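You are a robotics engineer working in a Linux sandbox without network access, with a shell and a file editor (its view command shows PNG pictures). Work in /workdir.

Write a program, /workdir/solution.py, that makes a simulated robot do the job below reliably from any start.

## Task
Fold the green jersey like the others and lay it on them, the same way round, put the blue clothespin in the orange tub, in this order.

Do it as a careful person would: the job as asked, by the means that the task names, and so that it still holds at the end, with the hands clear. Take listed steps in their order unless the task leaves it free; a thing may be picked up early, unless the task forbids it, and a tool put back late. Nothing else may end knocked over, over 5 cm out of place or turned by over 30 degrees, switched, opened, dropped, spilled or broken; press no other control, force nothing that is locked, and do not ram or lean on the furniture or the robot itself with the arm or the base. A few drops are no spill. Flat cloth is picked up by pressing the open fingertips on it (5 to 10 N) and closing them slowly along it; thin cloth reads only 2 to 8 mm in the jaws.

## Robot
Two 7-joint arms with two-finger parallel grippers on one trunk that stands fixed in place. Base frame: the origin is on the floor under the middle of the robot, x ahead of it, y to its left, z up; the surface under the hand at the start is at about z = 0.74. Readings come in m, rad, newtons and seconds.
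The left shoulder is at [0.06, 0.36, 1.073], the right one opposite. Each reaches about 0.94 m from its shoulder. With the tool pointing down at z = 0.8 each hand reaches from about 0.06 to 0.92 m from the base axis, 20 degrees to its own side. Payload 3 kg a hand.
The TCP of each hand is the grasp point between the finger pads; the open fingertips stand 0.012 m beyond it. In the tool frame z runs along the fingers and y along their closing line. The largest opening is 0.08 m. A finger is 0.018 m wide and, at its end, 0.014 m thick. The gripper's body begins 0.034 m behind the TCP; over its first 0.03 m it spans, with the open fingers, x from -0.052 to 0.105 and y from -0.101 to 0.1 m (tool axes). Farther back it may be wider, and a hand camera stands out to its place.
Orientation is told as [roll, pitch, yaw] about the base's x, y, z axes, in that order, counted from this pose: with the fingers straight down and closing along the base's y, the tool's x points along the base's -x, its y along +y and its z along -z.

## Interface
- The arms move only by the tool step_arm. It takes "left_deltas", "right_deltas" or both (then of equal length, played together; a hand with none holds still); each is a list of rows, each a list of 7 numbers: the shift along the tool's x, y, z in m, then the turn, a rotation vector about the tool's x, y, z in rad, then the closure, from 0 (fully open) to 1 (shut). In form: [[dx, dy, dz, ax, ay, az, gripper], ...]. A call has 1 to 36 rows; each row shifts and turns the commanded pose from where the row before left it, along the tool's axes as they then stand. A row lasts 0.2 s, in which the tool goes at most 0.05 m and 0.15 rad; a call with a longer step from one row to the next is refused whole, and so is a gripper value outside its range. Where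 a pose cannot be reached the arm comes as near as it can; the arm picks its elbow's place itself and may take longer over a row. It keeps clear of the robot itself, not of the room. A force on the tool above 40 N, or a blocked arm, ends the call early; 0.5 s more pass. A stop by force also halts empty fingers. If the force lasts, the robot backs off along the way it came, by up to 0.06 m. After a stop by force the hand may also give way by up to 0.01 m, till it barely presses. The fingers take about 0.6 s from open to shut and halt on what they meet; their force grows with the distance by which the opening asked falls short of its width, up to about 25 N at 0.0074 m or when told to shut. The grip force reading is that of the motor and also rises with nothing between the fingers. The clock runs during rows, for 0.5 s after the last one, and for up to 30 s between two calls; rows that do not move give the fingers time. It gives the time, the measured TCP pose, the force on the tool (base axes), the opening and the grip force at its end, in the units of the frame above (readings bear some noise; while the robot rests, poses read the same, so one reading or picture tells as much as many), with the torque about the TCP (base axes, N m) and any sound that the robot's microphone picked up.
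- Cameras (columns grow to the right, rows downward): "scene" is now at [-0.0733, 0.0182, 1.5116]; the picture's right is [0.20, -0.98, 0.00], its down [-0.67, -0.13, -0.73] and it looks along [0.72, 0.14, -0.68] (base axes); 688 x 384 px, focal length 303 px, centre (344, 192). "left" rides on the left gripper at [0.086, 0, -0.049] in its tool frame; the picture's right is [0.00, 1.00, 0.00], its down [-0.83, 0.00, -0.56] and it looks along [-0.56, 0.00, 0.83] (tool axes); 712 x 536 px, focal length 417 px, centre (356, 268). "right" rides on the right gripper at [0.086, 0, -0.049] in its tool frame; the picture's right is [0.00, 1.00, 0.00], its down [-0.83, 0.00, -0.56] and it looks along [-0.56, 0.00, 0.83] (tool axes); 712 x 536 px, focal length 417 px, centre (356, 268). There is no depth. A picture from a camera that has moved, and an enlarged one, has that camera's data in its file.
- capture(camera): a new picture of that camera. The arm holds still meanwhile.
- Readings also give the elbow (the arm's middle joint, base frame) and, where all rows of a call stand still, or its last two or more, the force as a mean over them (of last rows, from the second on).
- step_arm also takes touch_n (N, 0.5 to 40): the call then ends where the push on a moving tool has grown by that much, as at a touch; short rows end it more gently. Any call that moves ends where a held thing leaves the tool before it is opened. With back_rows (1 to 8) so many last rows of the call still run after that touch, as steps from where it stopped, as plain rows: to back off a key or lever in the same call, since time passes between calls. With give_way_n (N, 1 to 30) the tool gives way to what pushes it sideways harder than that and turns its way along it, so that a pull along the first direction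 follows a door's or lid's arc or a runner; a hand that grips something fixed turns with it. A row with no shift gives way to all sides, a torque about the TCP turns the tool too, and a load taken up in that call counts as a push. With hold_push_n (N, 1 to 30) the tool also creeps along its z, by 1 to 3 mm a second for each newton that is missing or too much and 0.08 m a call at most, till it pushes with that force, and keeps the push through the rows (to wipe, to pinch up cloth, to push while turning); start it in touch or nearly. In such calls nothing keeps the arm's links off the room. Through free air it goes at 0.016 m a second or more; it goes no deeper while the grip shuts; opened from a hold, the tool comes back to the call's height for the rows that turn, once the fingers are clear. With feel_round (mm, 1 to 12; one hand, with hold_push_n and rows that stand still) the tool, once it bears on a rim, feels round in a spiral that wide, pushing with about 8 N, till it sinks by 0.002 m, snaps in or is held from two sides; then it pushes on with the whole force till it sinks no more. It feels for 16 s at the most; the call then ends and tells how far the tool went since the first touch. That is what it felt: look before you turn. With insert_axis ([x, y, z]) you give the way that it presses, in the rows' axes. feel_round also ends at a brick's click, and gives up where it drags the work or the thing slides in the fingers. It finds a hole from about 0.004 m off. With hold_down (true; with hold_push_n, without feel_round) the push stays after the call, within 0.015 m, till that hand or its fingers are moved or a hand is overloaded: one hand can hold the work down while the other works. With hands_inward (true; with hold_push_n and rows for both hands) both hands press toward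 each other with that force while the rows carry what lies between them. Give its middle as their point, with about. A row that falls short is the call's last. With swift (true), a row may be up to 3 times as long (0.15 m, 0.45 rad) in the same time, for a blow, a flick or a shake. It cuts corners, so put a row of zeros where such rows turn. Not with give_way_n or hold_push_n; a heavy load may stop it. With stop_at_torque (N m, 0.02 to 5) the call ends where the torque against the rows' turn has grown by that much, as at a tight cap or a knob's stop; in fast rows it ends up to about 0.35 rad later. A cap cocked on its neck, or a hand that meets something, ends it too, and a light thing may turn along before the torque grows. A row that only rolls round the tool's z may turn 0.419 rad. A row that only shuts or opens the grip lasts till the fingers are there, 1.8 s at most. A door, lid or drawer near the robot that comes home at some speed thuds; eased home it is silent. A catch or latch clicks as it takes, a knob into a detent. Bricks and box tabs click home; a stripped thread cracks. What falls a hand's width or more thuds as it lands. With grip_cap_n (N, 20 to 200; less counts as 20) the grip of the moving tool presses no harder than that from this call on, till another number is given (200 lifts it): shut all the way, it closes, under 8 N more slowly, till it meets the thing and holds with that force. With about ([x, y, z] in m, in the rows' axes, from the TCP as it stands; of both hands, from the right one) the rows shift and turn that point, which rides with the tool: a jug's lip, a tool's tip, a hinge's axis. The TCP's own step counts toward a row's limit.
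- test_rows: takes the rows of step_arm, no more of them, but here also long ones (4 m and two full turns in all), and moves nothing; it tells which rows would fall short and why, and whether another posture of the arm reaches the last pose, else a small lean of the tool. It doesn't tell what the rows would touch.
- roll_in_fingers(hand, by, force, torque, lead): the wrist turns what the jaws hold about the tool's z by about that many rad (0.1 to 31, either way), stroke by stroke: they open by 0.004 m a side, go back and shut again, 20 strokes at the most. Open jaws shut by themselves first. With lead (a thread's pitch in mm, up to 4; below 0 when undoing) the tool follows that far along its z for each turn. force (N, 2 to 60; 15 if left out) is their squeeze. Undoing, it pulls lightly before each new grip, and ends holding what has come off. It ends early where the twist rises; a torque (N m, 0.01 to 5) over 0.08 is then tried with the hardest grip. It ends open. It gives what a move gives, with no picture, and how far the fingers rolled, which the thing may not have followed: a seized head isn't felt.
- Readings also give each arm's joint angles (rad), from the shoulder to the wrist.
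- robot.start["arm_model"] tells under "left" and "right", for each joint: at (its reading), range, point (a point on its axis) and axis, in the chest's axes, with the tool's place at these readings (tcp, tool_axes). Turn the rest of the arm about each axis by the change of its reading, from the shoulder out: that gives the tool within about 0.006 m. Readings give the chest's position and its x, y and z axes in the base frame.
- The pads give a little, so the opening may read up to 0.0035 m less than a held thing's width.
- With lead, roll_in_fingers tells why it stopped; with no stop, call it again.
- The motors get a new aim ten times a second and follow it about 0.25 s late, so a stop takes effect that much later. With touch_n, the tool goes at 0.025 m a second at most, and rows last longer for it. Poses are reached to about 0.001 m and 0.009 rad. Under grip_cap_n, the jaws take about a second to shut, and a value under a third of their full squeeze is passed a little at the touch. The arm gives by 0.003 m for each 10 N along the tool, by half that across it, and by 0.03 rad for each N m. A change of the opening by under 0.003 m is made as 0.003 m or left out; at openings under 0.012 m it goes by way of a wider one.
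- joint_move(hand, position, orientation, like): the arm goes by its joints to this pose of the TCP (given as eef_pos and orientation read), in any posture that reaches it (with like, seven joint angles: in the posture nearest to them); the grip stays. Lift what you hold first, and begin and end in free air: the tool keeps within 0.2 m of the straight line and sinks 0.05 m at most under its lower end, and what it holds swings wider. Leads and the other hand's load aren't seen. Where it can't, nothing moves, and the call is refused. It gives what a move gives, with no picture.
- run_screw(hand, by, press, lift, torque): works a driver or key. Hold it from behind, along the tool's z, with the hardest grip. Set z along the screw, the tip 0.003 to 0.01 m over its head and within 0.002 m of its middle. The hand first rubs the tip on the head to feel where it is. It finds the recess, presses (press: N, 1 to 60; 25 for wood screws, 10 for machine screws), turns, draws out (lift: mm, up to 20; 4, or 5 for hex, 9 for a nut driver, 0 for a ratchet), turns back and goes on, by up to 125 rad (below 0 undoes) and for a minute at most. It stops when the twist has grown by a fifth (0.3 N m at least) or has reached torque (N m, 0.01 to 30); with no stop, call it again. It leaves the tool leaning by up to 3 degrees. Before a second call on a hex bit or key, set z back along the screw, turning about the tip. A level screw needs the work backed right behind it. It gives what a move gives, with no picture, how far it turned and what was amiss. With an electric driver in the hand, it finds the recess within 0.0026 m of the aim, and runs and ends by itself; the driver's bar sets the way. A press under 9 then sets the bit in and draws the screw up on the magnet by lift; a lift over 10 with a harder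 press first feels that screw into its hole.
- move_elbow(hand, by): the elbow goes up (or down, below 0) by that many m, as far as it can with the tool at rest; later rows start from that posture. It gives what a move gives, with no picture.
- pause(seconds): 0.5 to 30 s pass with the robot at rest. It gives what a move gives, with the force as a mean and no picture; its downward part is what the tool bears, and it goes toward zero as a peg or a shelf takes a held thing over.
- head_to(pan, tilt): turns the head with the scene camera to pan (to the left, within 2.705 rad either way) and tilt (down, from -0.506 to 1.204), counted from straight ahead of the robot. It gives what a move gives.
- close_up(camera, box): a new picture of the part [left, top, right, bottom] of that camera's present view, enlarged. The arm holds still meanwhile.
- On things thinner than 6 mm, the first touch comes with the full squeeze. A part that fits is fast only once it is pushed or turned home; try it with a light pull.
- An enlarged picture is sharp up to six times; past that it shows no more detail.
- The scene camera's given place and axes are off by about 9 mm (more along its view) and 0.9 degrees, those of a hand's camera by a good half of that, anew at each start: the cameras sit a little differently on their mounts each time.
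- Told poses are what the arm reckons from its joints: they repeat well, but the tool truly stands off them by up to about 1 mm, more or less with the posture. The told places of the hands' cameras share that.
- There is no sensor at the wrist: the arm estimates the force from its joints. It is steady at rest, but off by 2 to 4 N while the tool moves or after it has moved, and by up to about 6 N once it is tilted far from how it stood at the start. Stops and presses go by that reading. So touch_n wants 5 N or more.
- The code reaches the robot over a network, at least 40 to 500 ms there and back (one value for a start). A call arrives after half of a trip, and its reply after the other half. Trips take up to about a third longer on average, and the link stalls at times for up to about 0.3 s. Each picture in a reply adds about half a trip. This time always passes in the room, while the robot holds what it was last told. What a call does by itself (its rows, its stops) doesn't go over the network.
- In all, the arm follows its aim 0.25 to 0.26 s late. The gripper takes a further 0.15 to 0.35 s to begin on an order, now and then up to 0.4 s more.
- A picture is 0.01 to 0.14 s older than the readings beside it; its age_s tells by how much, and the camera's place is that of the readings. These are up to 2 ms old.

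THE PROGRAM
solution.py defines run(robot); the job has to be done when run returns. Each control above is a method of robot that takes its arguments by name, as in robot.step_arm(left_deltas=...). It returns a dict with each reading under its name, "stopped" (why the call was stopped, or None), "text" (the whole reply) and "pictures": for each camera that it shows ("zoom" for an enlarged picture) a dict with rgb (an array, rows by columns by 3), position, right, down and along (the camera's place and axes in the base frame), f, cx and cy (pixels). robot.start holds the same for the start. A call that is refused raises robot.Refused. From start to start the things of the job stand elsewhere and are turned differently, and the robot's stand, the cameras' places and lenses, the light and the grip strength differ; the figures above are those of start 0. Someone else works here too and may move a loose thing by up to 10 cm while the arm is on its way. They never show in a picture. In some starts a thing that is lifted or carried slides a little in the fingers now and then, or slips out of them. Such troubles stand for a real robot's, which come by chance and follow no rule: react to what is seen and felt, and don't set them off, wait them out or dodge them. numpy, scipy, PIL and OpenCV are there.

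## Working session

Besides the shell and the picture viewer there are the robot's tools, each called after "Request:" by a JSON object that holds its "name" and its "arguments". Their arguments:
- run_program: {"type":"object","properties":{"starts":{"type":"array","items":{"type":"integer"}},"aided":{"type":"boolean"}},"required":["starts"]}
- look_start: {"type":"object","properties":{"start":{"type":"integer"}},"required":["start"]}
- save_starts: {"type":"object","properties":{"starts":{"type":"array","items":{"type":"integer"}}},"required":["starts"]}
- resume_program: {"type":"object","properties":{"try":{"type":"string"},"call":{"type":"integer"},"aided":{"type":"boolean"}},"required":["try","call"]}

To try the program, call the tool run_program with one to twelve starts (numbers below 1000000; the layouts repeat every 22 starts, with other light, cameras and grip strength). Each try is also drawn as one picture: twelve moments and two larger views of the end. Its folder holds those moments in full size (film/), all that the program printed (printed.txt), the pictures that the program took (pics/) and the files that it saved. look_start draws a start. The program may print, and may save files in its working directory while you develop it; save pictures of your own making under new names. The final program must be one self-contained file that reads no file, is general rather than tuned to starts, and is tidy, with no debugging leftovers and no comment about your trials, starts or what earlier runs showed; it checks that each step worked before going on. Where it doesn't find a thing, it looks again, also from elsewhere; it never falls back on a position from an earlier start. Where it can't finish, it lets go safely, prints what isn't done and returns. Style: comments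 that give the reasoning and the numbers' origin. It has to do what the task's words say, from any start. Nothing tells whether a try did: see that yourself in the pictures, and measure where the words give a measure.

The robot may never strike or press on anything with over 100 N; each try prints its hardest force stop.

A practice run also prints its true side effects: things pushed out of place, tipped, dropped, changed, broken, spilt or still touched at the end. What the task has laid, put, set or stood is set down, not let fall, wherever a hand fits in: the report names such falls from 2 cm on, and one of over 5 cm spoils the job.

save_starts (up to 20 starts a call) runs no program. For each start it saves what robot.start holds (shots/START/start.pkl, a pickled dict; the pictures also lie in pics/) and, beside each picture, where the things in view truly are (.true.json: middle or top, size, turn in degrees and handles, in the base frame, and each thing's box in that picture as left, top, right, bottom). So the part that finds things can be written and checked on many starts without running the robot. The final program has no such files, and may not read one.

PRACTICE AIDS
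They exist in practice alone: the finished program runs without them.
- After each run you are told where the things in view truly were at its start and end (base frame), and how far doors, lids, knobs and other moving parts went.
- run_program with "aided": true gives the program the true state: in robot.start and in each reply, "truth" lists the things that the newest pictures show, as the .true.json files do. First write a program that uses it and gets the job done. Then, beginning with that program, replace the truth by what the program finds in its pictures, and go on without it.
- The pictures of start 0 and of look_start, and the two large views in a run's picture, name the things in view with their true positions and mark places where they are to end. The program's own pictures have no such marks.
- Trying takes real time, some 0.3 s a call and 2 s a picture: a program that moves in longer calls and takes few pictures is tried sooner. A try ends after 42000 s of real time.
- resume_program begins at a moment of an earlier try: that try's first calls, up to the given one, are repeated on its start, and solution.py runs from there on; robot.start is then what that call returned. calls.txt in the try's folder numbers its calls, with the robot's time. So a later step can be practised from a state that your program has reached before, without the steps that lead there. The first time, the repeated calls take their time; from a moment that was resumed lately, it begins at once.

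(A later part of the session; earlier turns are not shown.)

View /workdir/view/a.png

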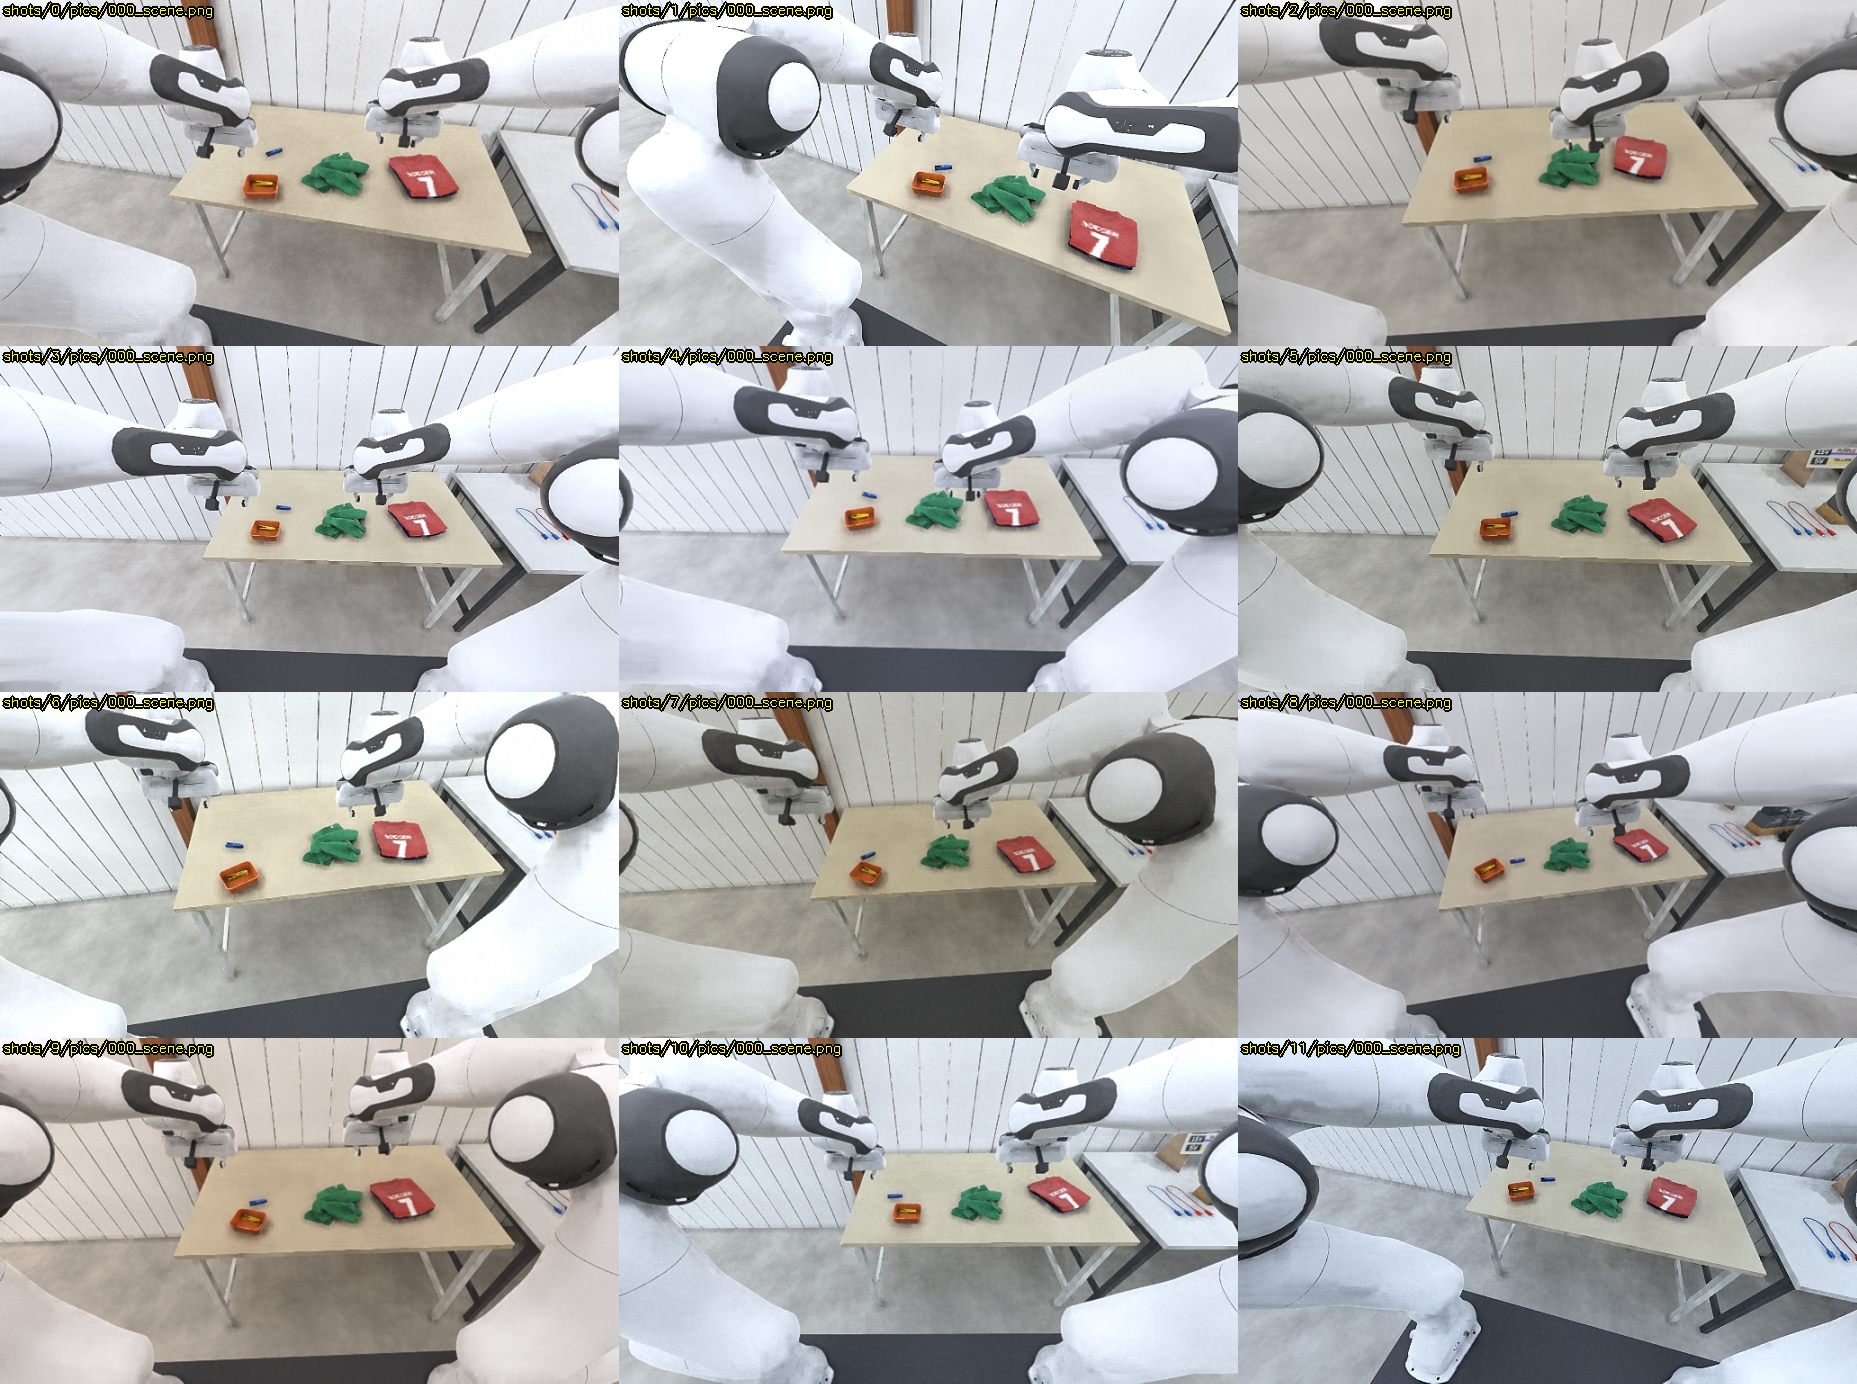

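View /workdir/view/b.png

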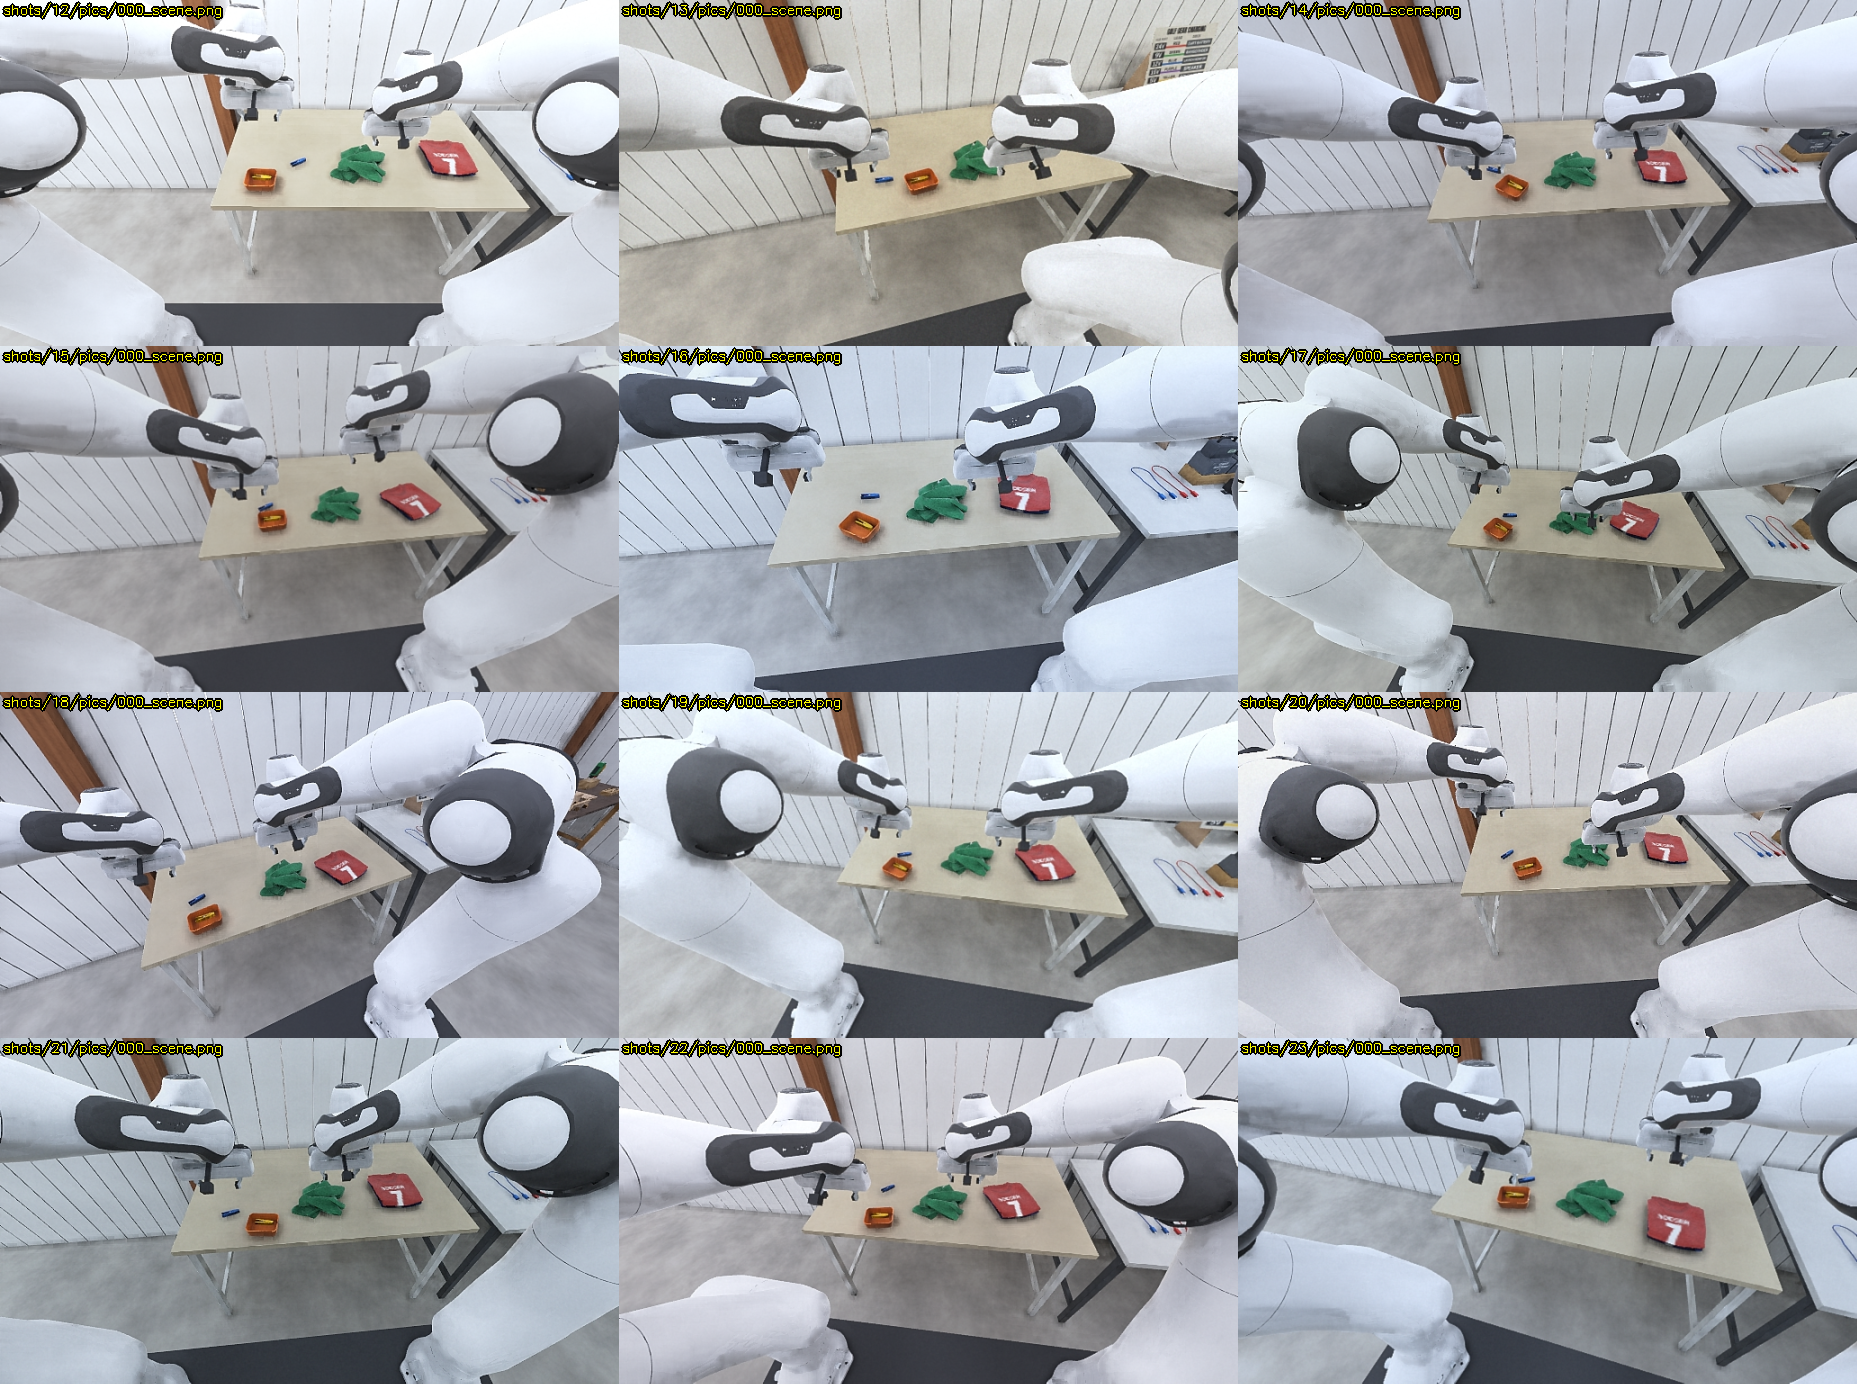

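```bash
cd /workdir; cat > solution.py <<'E'
import time, os, numpy as np
from scipy.spatial.transform import Rotation as Rot
R0=np.diag([-1.,1.,-1.])
def rmat(rpy): return Rot.from_euler('xyz',rpy).as_matrix()@R0
def rows_to(p0,Ra,p1,Rb,g,step=0.045,turn=0.14):
    rv=Rot.from_matrix(Ra.T@Rb).as_rotvec()
    n=int(max(1,np.ceil(np.linalg.norm(p1-p0)/step),np.ceil(np.linalg.norm(rv)/turn)))
    rows=[];R=Ra
    for i in range(n):
        rows.append([float(v) for v in (*(R.T@(p1-p0)/n),*(rv/n),g)])
        R=R@Rot.from_rotvec(rv/n).as_matrix()
    return rows
def run(robot):
    print(os.getcwd(),os.listdir('.'))
    st=robot.start
    print([t for t in st.get('truth',[])])
    def mv(h,p,rpy,g,**k):
        nonlocal st
        t=time.time()
        rows=rows_to(np.array(st[h+'_eef_pos']),rmat(st[h+'_orientation']),np.array(p),rmat(rpy),g)
        st=robot.step_arm(**{h+'_deltas':rows},**k)
        print(len(rows),'rows; real',round(time.time()-t,1),'t',st['t'],st[h+'_eef_pos'],st[h+'_orientation'],st[h+'_force'],st[h+'_finger_gap'],st['stopped'],list(st.get('pictures',{})))
    def cap(c):
        t=time.time(); r=robot.capture(camera=c); print('cap',c,round(time.time()-t,1),r.get('t'),list(r.keys())); return r
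    mv('right',[0.70,-0.26,1.05],[0,0.45,0],0)
    print(st['text'])
    r=cap('right');print(r['text'])
    mv('left',[0.68,0.08,1.05],[0,0.45,0],0)
    cap('left')
    t=time.time();r=robot.close_up(camera='scene',box=[250,120,550,260]);print(time.time()-t,r['text'],{k:(v.shape if k=='rgb' else v) for k,v in r['pictures']['zoom'].items()})
    mv('right',[0.55,-0.36,1.1],[0,0,0],0)
    mv('left',[0.74,0.064,0.85],[0,0,0],0)
    mv('left',[0.74,0.064,0.765],[0,0,0],0)
    mv('left',[0.74,0.064,0.765],[0,0,0],1)
    mv('left',[0.70,0.064,1.3],[0,0,0],1)
    r=cap('scene');print(r.get('truth'))
    t=time.time();r=robot.pause(seconds=2);print(time.time()-t)
    cap('scene')
E
```

```text
(no output)
```

Request:
{"name": "run_program", "arguments": {"starts": [0], "aided": true}}

```text
start 0: the program ran to its end; ended at 23 s after 13 calls; force stops 0; side effects: soccer shirt is still touched; picture: runs/003_start0/film.png
truly, at the start (base frame, m): green soccer jersey middle [0.737, 0.064, 0.766], its own corners (two of the hem, then the upper outer ends) [[0.693, 0.024, 0.746], [0.702, 0.076, 0.742], [0.757, 0.036, 0.741], [0.686, 0.201, 0.747]], the middle of its top edge [0.761, 0.114, 0.742], 20% lying open; blue clothespin middle [0.827, 0.355, 0.748], turned -49.0 degrees; pin tub top [0.6, 0.336, 0.744], turned -81.0 degrees; orange tub middle [0.6, 0.336, 0.76], turned -81.0 degrees; yellow clothespin middle [0.623, 0.339, 0.752], turned -85.0 degrees; folded red soccer jersey middle [0.786, -0.261, 0.771], turned -69.0 degrees; folded blue soccer jersey middle [0.799, -0.26, 0.75], turned -72.0 degrees
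truly, at the end (base frame, m): green soccer jersey middle [0.713, 0.061, 1.164], its own corners (two of the hem, then the upper outer ends) [[0.69, 0.048, 1.117], [0.698, 0.094, 1.089], [0.802, 0.037, 1.046], [0.652, 0.09, 1.06]], the middle of its top edge [0.741, 0.086, 1.141], 13% lying open; blue clothespin middle [0.827, 0.355, 0.748], turned -49.0 degrees; pin tub top [0.6, 0.336, 0.744], turned -81.0 degrees; folded red soccer jersey middle [0.786, -0.261, 0.771], turned -69.0 degrees; folded blue soccer jersey middle [0.799, -0.26, 0.75], turned -72.0 degrees
ght_grasp_force: 0.0
right_joint angles: [0.136, 0.688, -0.005, 1.068, 0.065, 1.827, 0.134]
right_elbow: [0.3218, -0.3239, 1.265]
right joints allow a turn about the tool's z of: [2.094, -4.014]
chest position: [-0.0005, 0.0003, 1.073]
chest axes: [[1.0, -0.0001, 0.0005], [0.0001, 1.0, -0.0003], [-0.0005, 0.0003, 1.0]]
head pan, tilt: [0.197, 0.745]
cap right 2.2 None ['stopped', 'text', 'taken', 'truth', 'pictures']
taken
8 rows; real 8.1 t 5.4 [0.6807, 0.0807, 1.0499] [0.003, 0.451, 0.003] [1.5, -0.3, -1.0] 0.0799 None []
cap left 2.6 None ['stopped', 'text', 'taken', 'truth', 'pictures']
2.3920724391937256 2.29 times; it has an f, cx and cy of its own {'position': array([-0.0733,  0.0182,  1.5116]), 'right': array([ 0.1962, -0.9806,  0.    ]), 'down': array([-0.6654, -0.1331, -0.7345]), 'along': array([ 0.7202,  0.1441, -0.6786]), 'f': 695.6, 'cx': 215.6, 'cy': 196.6, 'age_s': 0.034, 'rgb': (384, 688, 3)}
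5 rows; real 7.3 t 9.0 [0.5514, -0.3596, 1.1] [0.004, -0.002, -0.006] [1.4, -1.8, -1.4] 0.0799 None []
5 rows; real 7.6 t 11.6 [0.7402, 0.0626, 0.8495] [-0.007, 0.002, -0.002] [0.4, 0.1, -0.1] 0.0799 None []
2 rows; real 26.8 t 12.8 [0.741, 0.063, 0.7701] [-0.002, -0.003, -0.002] [-0.3, -0.8, 9.9] 0.0799 None []
1 rows; real 126.7 t 15.6 [0.7416, 0.0623, 0.7696] [-0.002, -0.009, 0.0] [-0.6, -1.6, 15.1] 0.026 None []
12 rows; real 113.4 t 18.9 [0.7064, 0.0635, 1.2201] [0.009, 0.009, 0.004] [0.7, -0.9, -0.1] 0.0144 None []
cap scene 13.4 None ['stopped', 'text', 'taken', 'truth', 'pictures']
[{'name': 'green soccer jersey', 'centre': [0.713, 0.061, 1.164], 'corners': [[0.799, 0.132, 1.146], [0.643, 0.119, 1.18], [0.667, -0.012, 1.126], [0.801, 0.017, 1.048]], 'top_z': 1.244, 'own_corners': [[0.69, 0.049, 1.117], [0.698, 0.095, 1.09], [0.801, 0.037, 1.046], [0.651, 0.092, 1.06]], 'lies_open': 0.13, 'neck': [0.741, 0.086, 1.141]}, {'name': 'blue clothespin', 'centre': [0.827, 0.355, 0.748], 'size': [0.076, 0.018, 0.016], 'yaw': -49.0, 'tilt': 0, 'foot_top_z': [0.74, 0.755]}, {'name': 'pin tub', 'top': [0.6, 0.336, 0.744], 'size': [0.111, 0.086], 'yaw': -81.0}, {'name': 'folded red soccer jersey', 'centre': [0.786, -0.261, 0.771], 'size': [0.215, 0.244, 0.021], 'yaw': -69.0, 'tilt': 0, 'foot_top_z': [0.761, 0.781]}, {'name': 'folded blue soccer jersey', 'centre': [0.799, -0.26, 0.75], 'size': [0.215, 0.244, 0.021], 'yaw': -72.0, 'tilt': 0, 'foot_top_z': [0.738, 0.762]}]
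98.92235016822815
cap scene 12.9 None ['stopped', 'text', 'taken', 'truth', 'pictures']
```

```bash
cd /workdir; ls -R runs/003_start0; cat runs/003_start0/calls.txt; head -c 5000 runs/003_start0/printed.txt
```

```text
runs/003_start0:
calls.txt
film
film.png
pics
printed.txt
solution.py

runs/003_start0/film:
00_0s.png
01_5s.png
02_5s.png
03_12s.png
04_12s.png
05_19s.png
06_19s.png
07_19s.png
08_19s.png
09_23s.png
10_23s.png
11_23s.png

runs/003_start0/pics:
000_left.json
000_left.png
000_right.json
000_right.png
000_scene.json
000_scene.png
002_right.json
002_right.png
005_left.json
005_left.png
006_zoom.json
006_zoom.png
014_scene.json
014_scene.png
016_scene.json
016_scene.png
1 1.5 s step_arm
2 1.8 s capture
3 5.4 s step_arm
4 5.7 s capture
5 6.2 s close_up
6 9.0 s step_arm
7 11.6 s step_arm
8 12.8 s step_arm
9 15.6 s step_arm
10 18.9 s step_arm
11 19.3 s capture
12 22.3 s pause
13 22.6 s capture
/workdir/runs/003_start0 ['.link', 'solution.py', 'printed.txt', 'pics']
[{'name': 'green soccer jersey', 'centre': [0.737, 0.064, 0.766], 'corners': [[0.674, 0.199, 0.748], [0.632, -0.01, 0.746], [0.789, -0.059, 0.769], [0.833, 0.136, 0.743]], 'top_z': 0.82, 'own_corners': [[0.693, 0.024, 0.746], [0.702, 0.076, 0.742], [0.757, 0.036, 0.741], [0.686, 0.201, 0.747]], 'lies_open': 0.2, 'neck': [0.761, 0.114, 0.742]}, {'name': 'blue clothespin', 'centre': [0.827, 0.355, 0.748], 'size': [0.076, 0.018, 0.016], 'yaw': -49.0, 'tilt': 0, 'foot_top_z': [0.74, 0.755]}, {'name': 'pin tub', 'top': [0.6, 0.336, 0.744], 'size': [0.111, 0.086], 'yaw': -81.0}, {'name': 'orange tub', 'centre': [0.6, 0.336, 0.76], 'size': [0.125, 0.1, 0.04], 'yaw': -81.0, 'tilt': 0, 'foot_top_z': [0.74, 0.78]}, {'name': 'yellow clothespin', 'centre': [0.623, 0.339, 0.752], 'size': [0.076, 0.018, 0.016], 'yaw':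 -85.0, 'tilt': 0, 'foot_top_z': [0.744, 0.759]}, {'name': 'folded red soccer jersey', 'centre': [0.786, -0.261, 0.771], 'size': [0.215, 0.244, 0.021], 'yaw': -69.0, 'tilt': 0, 'foot_top_z': [0.761, 0.781]}, {'name': 'folded blue soccer jersey', 'centre': [0.799, -0.26, 0.75], 'size': [0.215, 0.244, 0.021], 'yaw': -72.0, 'tilt': 0, 'foot_top_z': [0.738, 0.762]}]
4 rows; real 3.7 t 1.5 [0.6998, -0.2596, 1.0514] [0.004, 0.445, 0.002] [-0.5, -0.3, -0.8] 0.0799 None []
t: 1.5
left_eef_pos: [0.4866, 0.3744, 1.017]
left_orientation: [0.0, -0.002, 0.0]
left_force: [-0.4, -1.2, -1.0]
left_torque: [0.18, 0.05, -0.04]
left_finger_gap: 0.0799
left_grasp_force: 0.2
left_joint angles: [-0.054, -0.293, 0.021, 2.539, 0.007, 0.895, -0.038]
left_elbow: [0.048, 0.3581, 1.3991]
right_eef_pos: [0.6998, -0.2596, 1.0514]
right_orientation: [0.004, 0.445, 0.002]
right_force: [-0.5, -0.3, -0.8]
right_torque: [-0.02, -0.16, -0.1]
right_finger_gap: 0.0799
right_grasp_force: 0.0
right_joint angles: [0.136, 0.688, -0.005, 1.068, 0.065, 1.827, 0.134]
right_elbow: [0.3218, -0.3239, 1.265]
right joints allow a turn about the tool's z of: [2.094, -4.014]
chest position: [-0.0005, 0.0003, 1.073]
chest axes: [[1.0, -0.0001, 0.0005], [0.0001, 1.0, -0.0003], [-0.0005, 0.0003, 1.0]]
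head pan, tilt: [0.197, 0.745]
cap right 2.2 None ['stopped', 'text', 'taken', 'truth', 'pictures']
taken
8 rows; real 8.1 t 5.4 [0.6807, 0.0807, 1.0499] [0.003, 0.451, 0.003] [1.5, -0.3, -1.0] 0.0799 None []
cap left 2.6 None ['stopped', 'text', 'taken', 'truth', 'pictures']
2.3920724391937256 2.29 times; it has an f, cx and cy of its own {'position': array([-0.0733,  0.0182,  1.5116]), 'right': array([ 0.1962, -0.9806,  0.    ]), 'down': array([-0.6654, -0.1331, -0.7345]), 'along': array([ 0.7202,  0.1441, -0.6786]), 'f': 695.6, 'cx': 215.6, 'cy': 196.6, 'age_s': 0.034, 'rgb': (384, 688, 3)}
5 rows; real 7.3 t 9.0 [0.5514, -0.3596, 1.1] [0.004, -0.002, -0.006] [1.4, -1.8, -1.4] 0.0799 None []
5 rows; real 7.6 t 11.6 [0.7402, 0.0626, 0.8495] [-0.007, 0.002, -0.002] [0.4, 0.1, -0.1] 0.0799 None []
2 rows; real 26.8 t 12.8 [0.741, 0.063, 0.7701] [-0.002, -0.003, -0.002] [-0.3, -0.8, 9.9] 0.0799 None []
1 rows; real 126.7 t 15.6 [0.7416, 0.0623, 0.7696] [-0.002, -0.009, 0.0] [-0.6, -1.6, 15.1] 0.026 None []
12 rows; real 113.4 t 18.9 [0.7064, 0.0635, 1.2201] [0.009, 0.009, 0.004] [0.7, -0.9, -0.1] 0.0144 None []
cap scene 13.4 None ['stopped', 'text', 'taken', 'truth', 'pictures']
[{'name': 'green soccer jersey', 'centre': [0.713, 0.061, 1.164], 'corners': [[0.799, 0.132, 1.146], [0.643, 0.119, 1.18], [0.667, -0.012, 1.126], [0.801, 0.017, 1.048]], 'top_z': 1.244, 'own_corners': [[0.69, 0.049, 1.117], [0.698, 0.095, 1.09], [0.801, 0.037, 1.046], [0.651, 0.092, 1.06]], 'lies_open': 0.13, 'neck': [0.741, 0.086, 1.141]}, {'name': 'blue clothespin', 'centre': [0.827, 0.355, 0.748], 'size': [0.076, 0.018, 0.016], 'yaw': -49.0, 'tilt': 0, 'foot_top_z': [0.74, 0.755]}, {'name': 'pin tub', 'top': [0.6, 0.336, 0.744], 'size': [0.111, 0.086], 'yaw': -81.0}, {'name': 'folded red soccer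 jersey', 'centre': [0.786, -0.261, 0.771], 'size': [0.215, 0.244, 0.021], 'yaw': -69.0, 'tilt': 0, 'foot_top_z': [0.761, 0.781]}, {'name': 'folded blue soccer jersey', 'centre': [0.799, -0.26, 0.75], 'size': [0.215, 0.244, 0.021], 'yaw': -72.0, 'tilt': 0, 'foot_top_z': [0.738, 0.762]}]
98.92235016822815
cap scene 12.9 None ['stopped', 'text', 'taken', 'truth', 'pictures']
```

View /workdir/runs/003_start0/film.png

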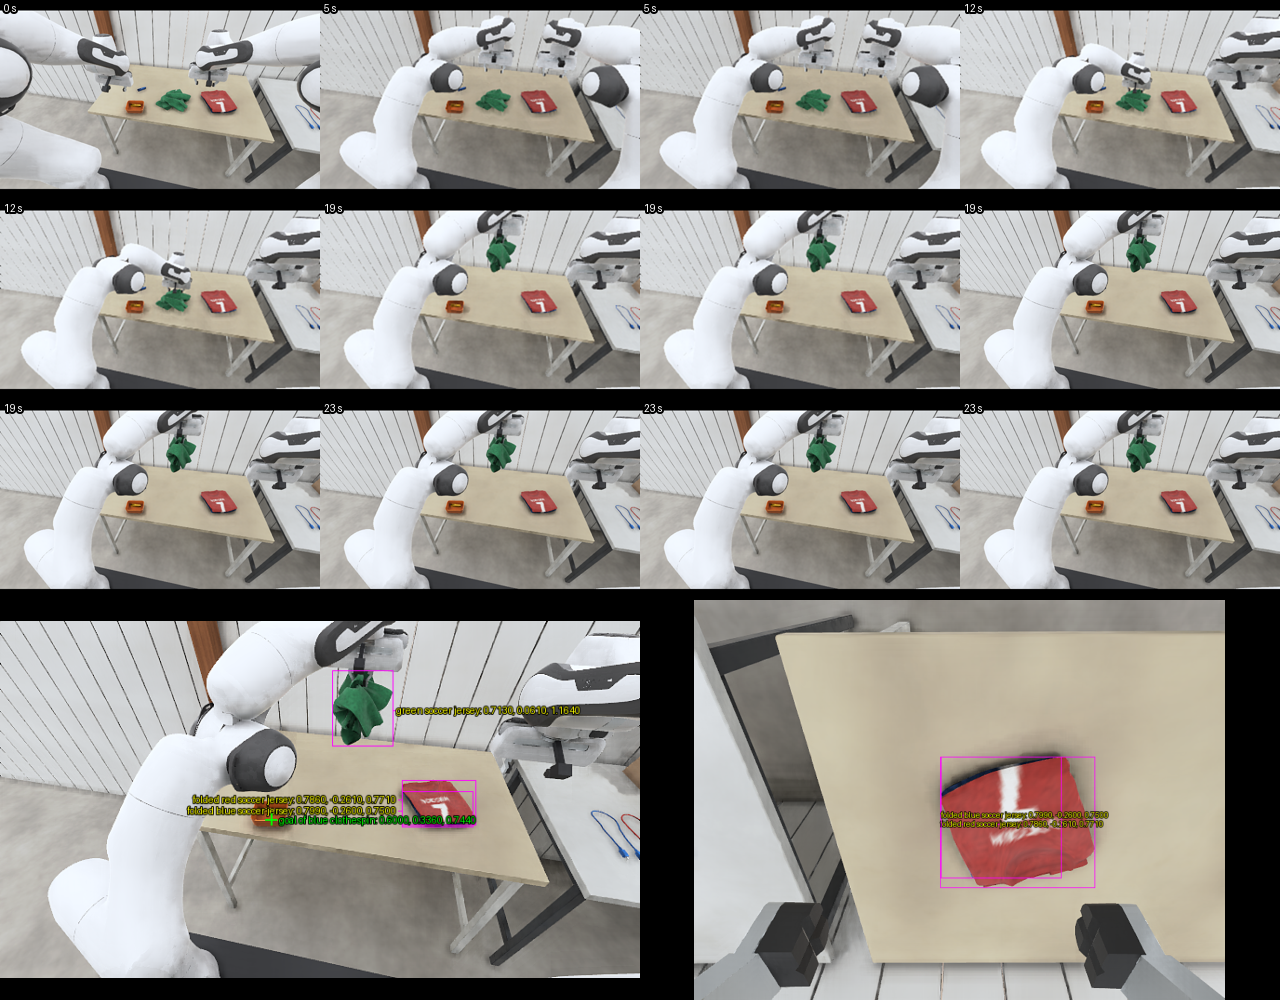

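View /workdir/runs/003_start0/pics/002_right.png

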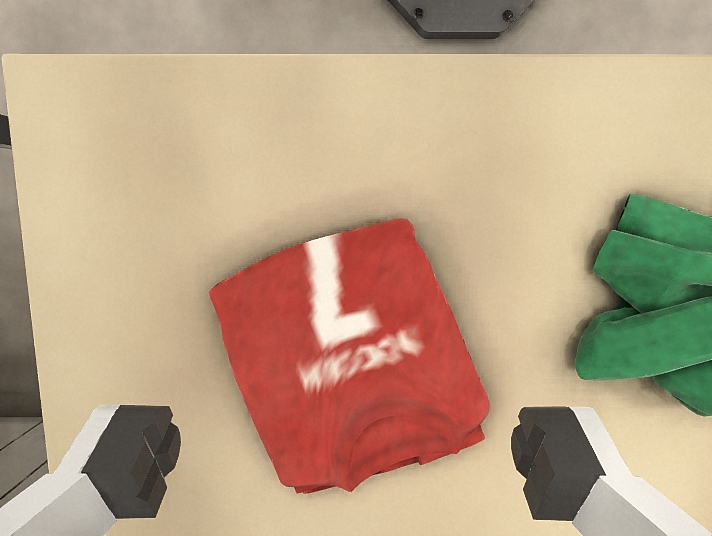

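View /workdir/runs/003_start0/pics/005_left.png

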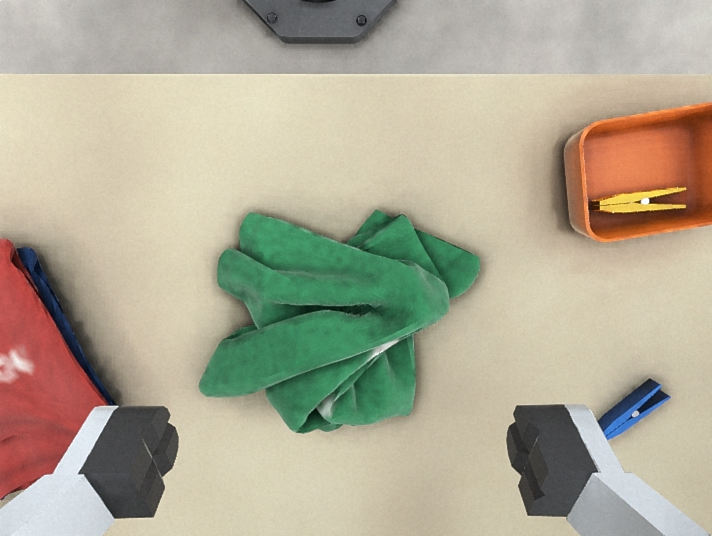

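View /workdir/runs/003_start0/pics/006_zoom.png

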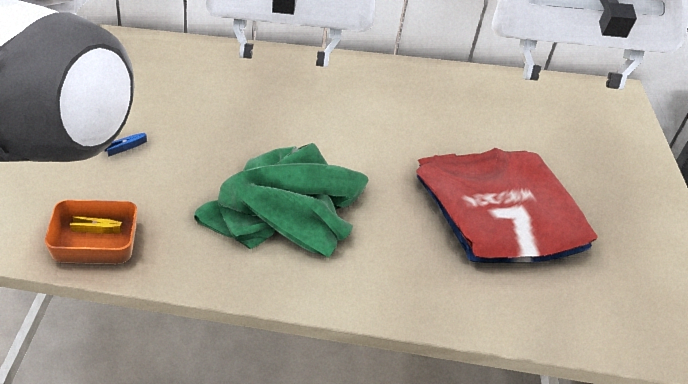

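```bash
cd /workdir; cat > lib.py <<'E'
import time, os, json, numpy as np
from scipy.spatial.transform import Rotation as Rot
R0=np.diag([-1.,1.,-1.])
A=np.array
def rmat(rpy): return Rot.from_euler('xyz',rpy).as_matrix()@R0
def ori(head=0,tilt=0,roll=0):
    "tool leaning by tilt (deg) toward the heading head, rolled about its own z"
    return Rot.from_euler('ZY',[head,-tilt],degrees=True).as_matrix()@R0@Rot.from_euler('z',roll,degrees=True).as_matrix()
def rv2m(v):
    t=np.linalg.norm(v)
    if t<1e-12: return np.eye(3)
    k=v/t;K=A([[0,-k[2],k[1]],[k[2],0,-k[0]],[-k[1],k[0],0]])
    return np.eye(3)+np.sin(t)*K+(1-np.cos(t))*K@K
def m2rv(R): return Rot.from_matrix(R).as_rotvec()
class Kin:
    def __init__(s,m,chest=(0,0,1.073)):
        s.at=A(m['at']);s.rng=A(m['range']);s.pt=A(m['point'])+chest;s.ax=A(m['axis']);s.ax/=np.linalg.norm(s.ax,axis=1)[:,None]
        s.tcp=A(m['tcp'])+chest;u,_,v=np.linalg.svd(A(m['tool_axes']).T);s.R=u@v
    def fk(s,q):
        R=np.eye(3);t=np.zeros(3);P=[];X=[]
        for i in range(7):
            P.append(R@s.pt[i]+t);X.append(R@s.ax[i])
            r=rv2m(s.ax[i]*(q[i]-s.at[i]));t=t+R@(s.pt[i]-r@s.pt[i]);R=R@r
        return R@s.tcp+t,R@s.R,A(P),A(X)
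    def ik(s,p,R,q,n=40):
        q=A(q,float);mid=s.rng.mean(1);half=(s.rng[:,1]-s.rng[:,0])/2
        for it in range(n):
            pp,RR,P,X=s.fk(q)
            e=np.r_[p-pp,0.3*m2rv(R@RR.T)]
            J=np.r_[np.cross(X,pp-P).T,0.3*X.T]
            Ji=J.T@np.linalg.inv(J@J.T+1e-4*np.eye(6))
            u=(q-mid)/half
            dq=Ji@e
            if it<n-8: dq+=(np.eye(7)-Ji@J)@(-0.3*u**5)
            dq*=min(1,0.25/max(1e-9,abs(dq).max()))
            q=np.clip(q+dq,s.rng[:,0],s.rng[:,1])
        pp,RR,P,X=s.fk(q)
        return q,np.linalg.norm(p-pp),np.linalg.norm(m2rv(R@RR.T)),P
def project(pic,P):
    d=A(P)-pic['position'];z=d@pic['along']
    return np.stack([pic['cx']+pic['f']*(d@pic['right'])/z,pic['cy']+pic['f']*(d@pic['down'])/z],-1)
def ray(pic,uv):
    uv=A(uv,float);return A(pic['along'])+((uv[...,:1]-pic['cx'])*A(pic['right'])+(uv[...,1:]-pic['cy'])*A(pic['down']))/pic['f']
def on_plane(pic,uv,z):
    r=ray(pic,uv);return A(pic['position'])+r*((z-pic['position'][2])/r[...,2:])
def load(path):
    import cv2
    p={k:(A(v) if isinstance(v,list) else v) for k,v in json.load(open(path[:-4]+'.json')).items()}
    p['rgb']=cv2.imread(path)[...,::-1].copy();return p
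class Bot:
    def __init__(s,robot):
        s.r=robot;s.st=robot.start;s.truth=s.st.get('truth');s.t0=time.time();s.n=0
        s.g={h:(0. if s.st[h+'_finger_gap']>0.07 else 1. if s.st[h+'_finger_gap']<0.015 else 1-s.st[h+'_finger_gap']/0.08) for h in('left','right')}
    def pose(s,h): return A(s.st[h+'_eef_pos']),rmat(s.st[h+'_orientation'])
    def call(s,name,**k):
        t=time.time();r=getattr(s.r,name)(**k);s.n+=1
        if 'left_eef_pos' in r: s.st=r
        if r.get('truth'): s.truth=r['truth']
        x=s.st;msg=f'#{s.n} {name} real {time.time()-t:.0f} t {x["t"]}'
        if name=='step_arm':
            for h in('left','right'):
                if h+'_deltas' in k: msg+=f' | {h[0]} n{len(k[h+"_deltas"])} {x[h+"_eef_pos"]} {x[h+"_orientation"]} F{x[h+"_force"]} gap {x[h+"_finger_gap"]} gf {x[h+"_grasp_force"]} q{np.round(x[h+"_joint angles"],1).tolist()}'
            extra=[l for l in r['text'].split('\n') if not l.startswith(('t:','left_','right_','chest','head','left joints','right joints'))]
            msg+=f' {r["stopped"]} {extra}'
        print(msg,flush=True);return r
    def go(s,left=None,right=None,step=0.048,turn=0.145,**k):
        """left/right: list of waypoints (p,R,g[,rows]); None keeps a value"""
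        ways={h:w for h,w in(('left',left),('right',right)) if w}
        cur={h:(*s.pose(h),s.g[h]) for h in ways};rows={h:[] for h in ways}
        for i in range(max(map(len,ways.values()))):
            nxt={};n=1
            for h,w in ways.items():
                p0,Ra,g0=cur[h];x=w[i] if i<len(w) else (None,None,None)
                nxt[h]=(p0 if x[0] is None else A(x[0],float),Ra if x[1] is None else x[1],g0 if x[2] is None else x[2])
                n=max(n,int(np.ceil(np.linalg.norm(nxt[h][0]-p0)/step)),int(np.ceil(np.linalg.norm(m2rv(Ra.T@nxt[h][1]))/turn)),x[3] if len(x)>3 else 1)
            for h in ways:
                p0,R,g0=cur[h];p1,Rb,g1=nxt[h];rv=m2rv(R.T@Rb)/n
                for j in range(n):
                    rows[h].append([float(v) for v in(*(R.T@(p1-p0)/n),*rv,g0+(g1-g0)*(j+1)/n)]);R=R@rv2m(rv)
            cur=nxt
        N=len(rows[h])
        for a in range(0,N,36):
            r=s.call('step_arm',**{h+'_deltas':rows[h][a:a+36] for h in ways},**k)
            if r['stopped']: break
        for h in ways: s.g[h]=cur[h][2]
        return r
    def jersey(s):
        for t in s.truth or []:
            if t['name'].startswith('green'): return t
    def cap(s,c,box=None):
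        r=s.call('capture',camera=c) if box is None else s.call('close_up',camera=c,box=box)
        j=s.jersey()
        if j: print('   J',{k:j[k] for k in('centre','own_corners','neck','top_z','lies_open','corners')},flush=True)
        return r['pictures'][c if box is None else 'zoom']
E
cat > /tmp/k.py <<'E'
import sys;sys.path.insert(0,'/workdir')
from lib import *
import pickle
np.set_printoptions(precision=3,suppress=True,linewidth=200)
d=pickle.load(open('/workdir/shots/0/start.pkl','rb'))
K={h:Kin(d['arm_model'][h]) for h in('left','right')}
k=K['right'];print(k.fk([0.136, 0.688, -0.005, 1.068, 0.065, 1.827, 0.134])[:2])
for h,p,o in [('left',[.62,.05,1.48],(-30,50,0)),('left',[.62,.05,1.48],(-90,50,0)),('left',[.62,.05,1.48],(10,50,0)),('left',[.62,.05,1.55],(-30,60,0)),
  ('right',[.62,.05,.9],(35,90,0)),('right',[.62,.05,.9],(35,90,180)),('right',[.62,.05,.9],(35,75,0)),('right',[.62,.05,.9],(90,90,0)),('right',[.62,.05,.9],(90,90,180)),('right',[.62,.05,.9],(0,90,0)),('right',[.62,.05,.9],(0,90,180)),
  ('right',[.35,-.2,1.05],(40,55,0)),('right',[.62,-.25,1.3],(30,50,0)),('right',[.4,-.25,1.0],(0,0,0)),('right',[.3,-.25,1.0],(0,0,0))]:
    q,e,a,P=K[h].ik(A(p),ori(*o),K[h].at,120)
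    print(h,p,o,q,round(e,3),round(a,3),'elbow',P[3],'wrist',P[4])
# table
pic=load('/workdir/shots/0/pics/000_scene.png')
print(on_plane(pic,[[188,217],[589,279],[533,141]],0.74))
E
python3 /tmp/k.py
python3 - <<'E'
import os
for gl in ('egl','osmesa'):
    print(gl,os.system(f'MUJOCO_GL={gl} python3 -c "import mujoco;print(mujoco.__version__);m=mujoco.MjModel.from_xml_string(\'<mujoco/>\');r=mujoco.Renderer(m);print(1)" 2>&1 | tail -1'))
E
python3 -c "import mujoco;print(mujoco.__version__)"; lscpu | egrep 'Model name|Flags' | cut -c1-1500
```

```text
(array([ 0.701, -0.26 ,  1.051]), array([[-0.902,  0.001, -0.431],
       [-0.   ,  1.   ,  0.003],
       [ 0.431,  0.003, -0.902]]))
left [0.62, 0.05, 1.48] (-30, 50, 0) [ 0.187 -0.065  0.298  1.446  0.054  0.885 -0.045] 0.0 0.0 elbow [0.113 0.325 1.393] wrist [0.432 0.154 1.546]
left [0.62, 0.05, 1.48] (-90, 50, 0) [ 0.312  0.361 -0.103  0.759  0.889  1.692 -1.08 ] 0.0 0.0 elbow [0.242 0.31  1.34 ] wrist [0.542 0.235 1.581]
left [0.62, 0.05, 1.48] (10, 50, 0) [ 0.02   0.1    0.715  1.203 -0.735  1.288  0.884] 0.0 0.0 elbow [0.153 0.304 1.381] wrist [0.417 0.083 1.57 ]
left [0.62, 0.05, 1.55] (-30, 60, 0) [ 0.186 -0.04   0.304  1.328  0.048  0.804 -0.04 ] 0.0 0.0 elbow [0.12  0.323 1.392] wrist [0.425 0.159 1.577]
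right [0.62, 0.05, 0.9] (35, 90, 0) [ 1.662  1.728 -1.212  2.1    0.413 -0.576  1.352] 0.118 0.55 elbow [ 0.109 -0.047  0.995] wrist [ 0.47  -0.156  0.885]
right [0.62, 0.05, 0.9] (35, 90, 180) [-0.539  1.294  1.156  2.061  2.806  0.938 -0.947] 0.0 0.0 elbow [ 0.367 -0.456  1.127] wrist [ 0.491 -0.127  0.951]
right [0.62, 0.05, 0.9] (35, 75, 0) [ 1.11   0.895 -0.541  2.145  0.02  -0.576  0.426] 0.117 0.522 elbow [ 0.227 -0.119  1.216] wrist [ 0.436 -0.124  0.883]
right [0.62, 0.05, 0.9] (90, 90, 0) [-0.288  0.96   0.802  1.813  1.459  0.908 -2.637] 0.0 0.0 elbow [ 0.357 -0.386  1.207] wrist [ 0.577 -0.157  0.977]
right [0.62, 0.05, 0.9] (90, 90, 180) [-0.194  0.892  0.681  1.811  1.545  0.995  0.499] 0.0 0.0 elbow [ 0.351 -0.364  1.222] wrist [ 0.578 -0.157  0.977]
right [0.62, 0.05, 0.9] (0, 90, 0) [-0.229  1.203  1.092  2.069 -2.862  1.684  2.077] 0.015 0.113 elbow [ 0.377 -0.359  1.151] wrist [ 0.413 -0.024  0.949]
right [0.62, 0.05, 0.9] (0, 90, 180) [-0.437  1.728  1.293  2.064  2.862  1.672 -1.41 ] 0.007 0.023 elbow [ 0.373 -0.419  1.001] wrist [ 0.414 -0.038  0.916]
right [0.35, -0.2, 1.05] (40, 55, 0) [ 0.511 -1.728  0.485  3.037  1.011  0.609 -0.658] 0.274 0.413 elbow [-0.241 -0.485  1.096] wrist [ 0.038 -0.263  1.261]
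right [0.62, -0.25, 1.3] (30, 50, 0) [ 0.414 -0.362 -0.219  2.185  0.395  0.509 -0.614] 0.0 0.0 elbow [ 0.034 -0.391  1.397] wrist [ 0.417 -0.308  1.378]
right [0.4, -0.25, 1.0] (0, 0, 0) [ 0.24  -0.498  0.076  2.764  0.047  0.875  0.276] 0.0 0.0 elbow [-0.018 -0.373  1.39 ] wrist [ 0.315 -0.274  1.207]
right [0.3, -0.25, 1.0] (0, 0, 0) [ 0.136 -0.933  0.335  3.001  0.307  1.066  0.189] 0.0 0.0 elbow [-0.149 -0.361  1.324] wrist [ 0.214 -0.267  1.207]
[[ 0.516  0.684  0.74 ]
 [ 0.523 -0.577  0.74 ]
 [ 1.253 -0.6    0.74 ]]
AttributeError: 'NoneType' object has no attribute 'eglQueryString'
AttributeError: 'NoneType' object has no attribute 'glGetError'
egl 0
osmesa 0
3.10.0bash: lscpu: command not found
```

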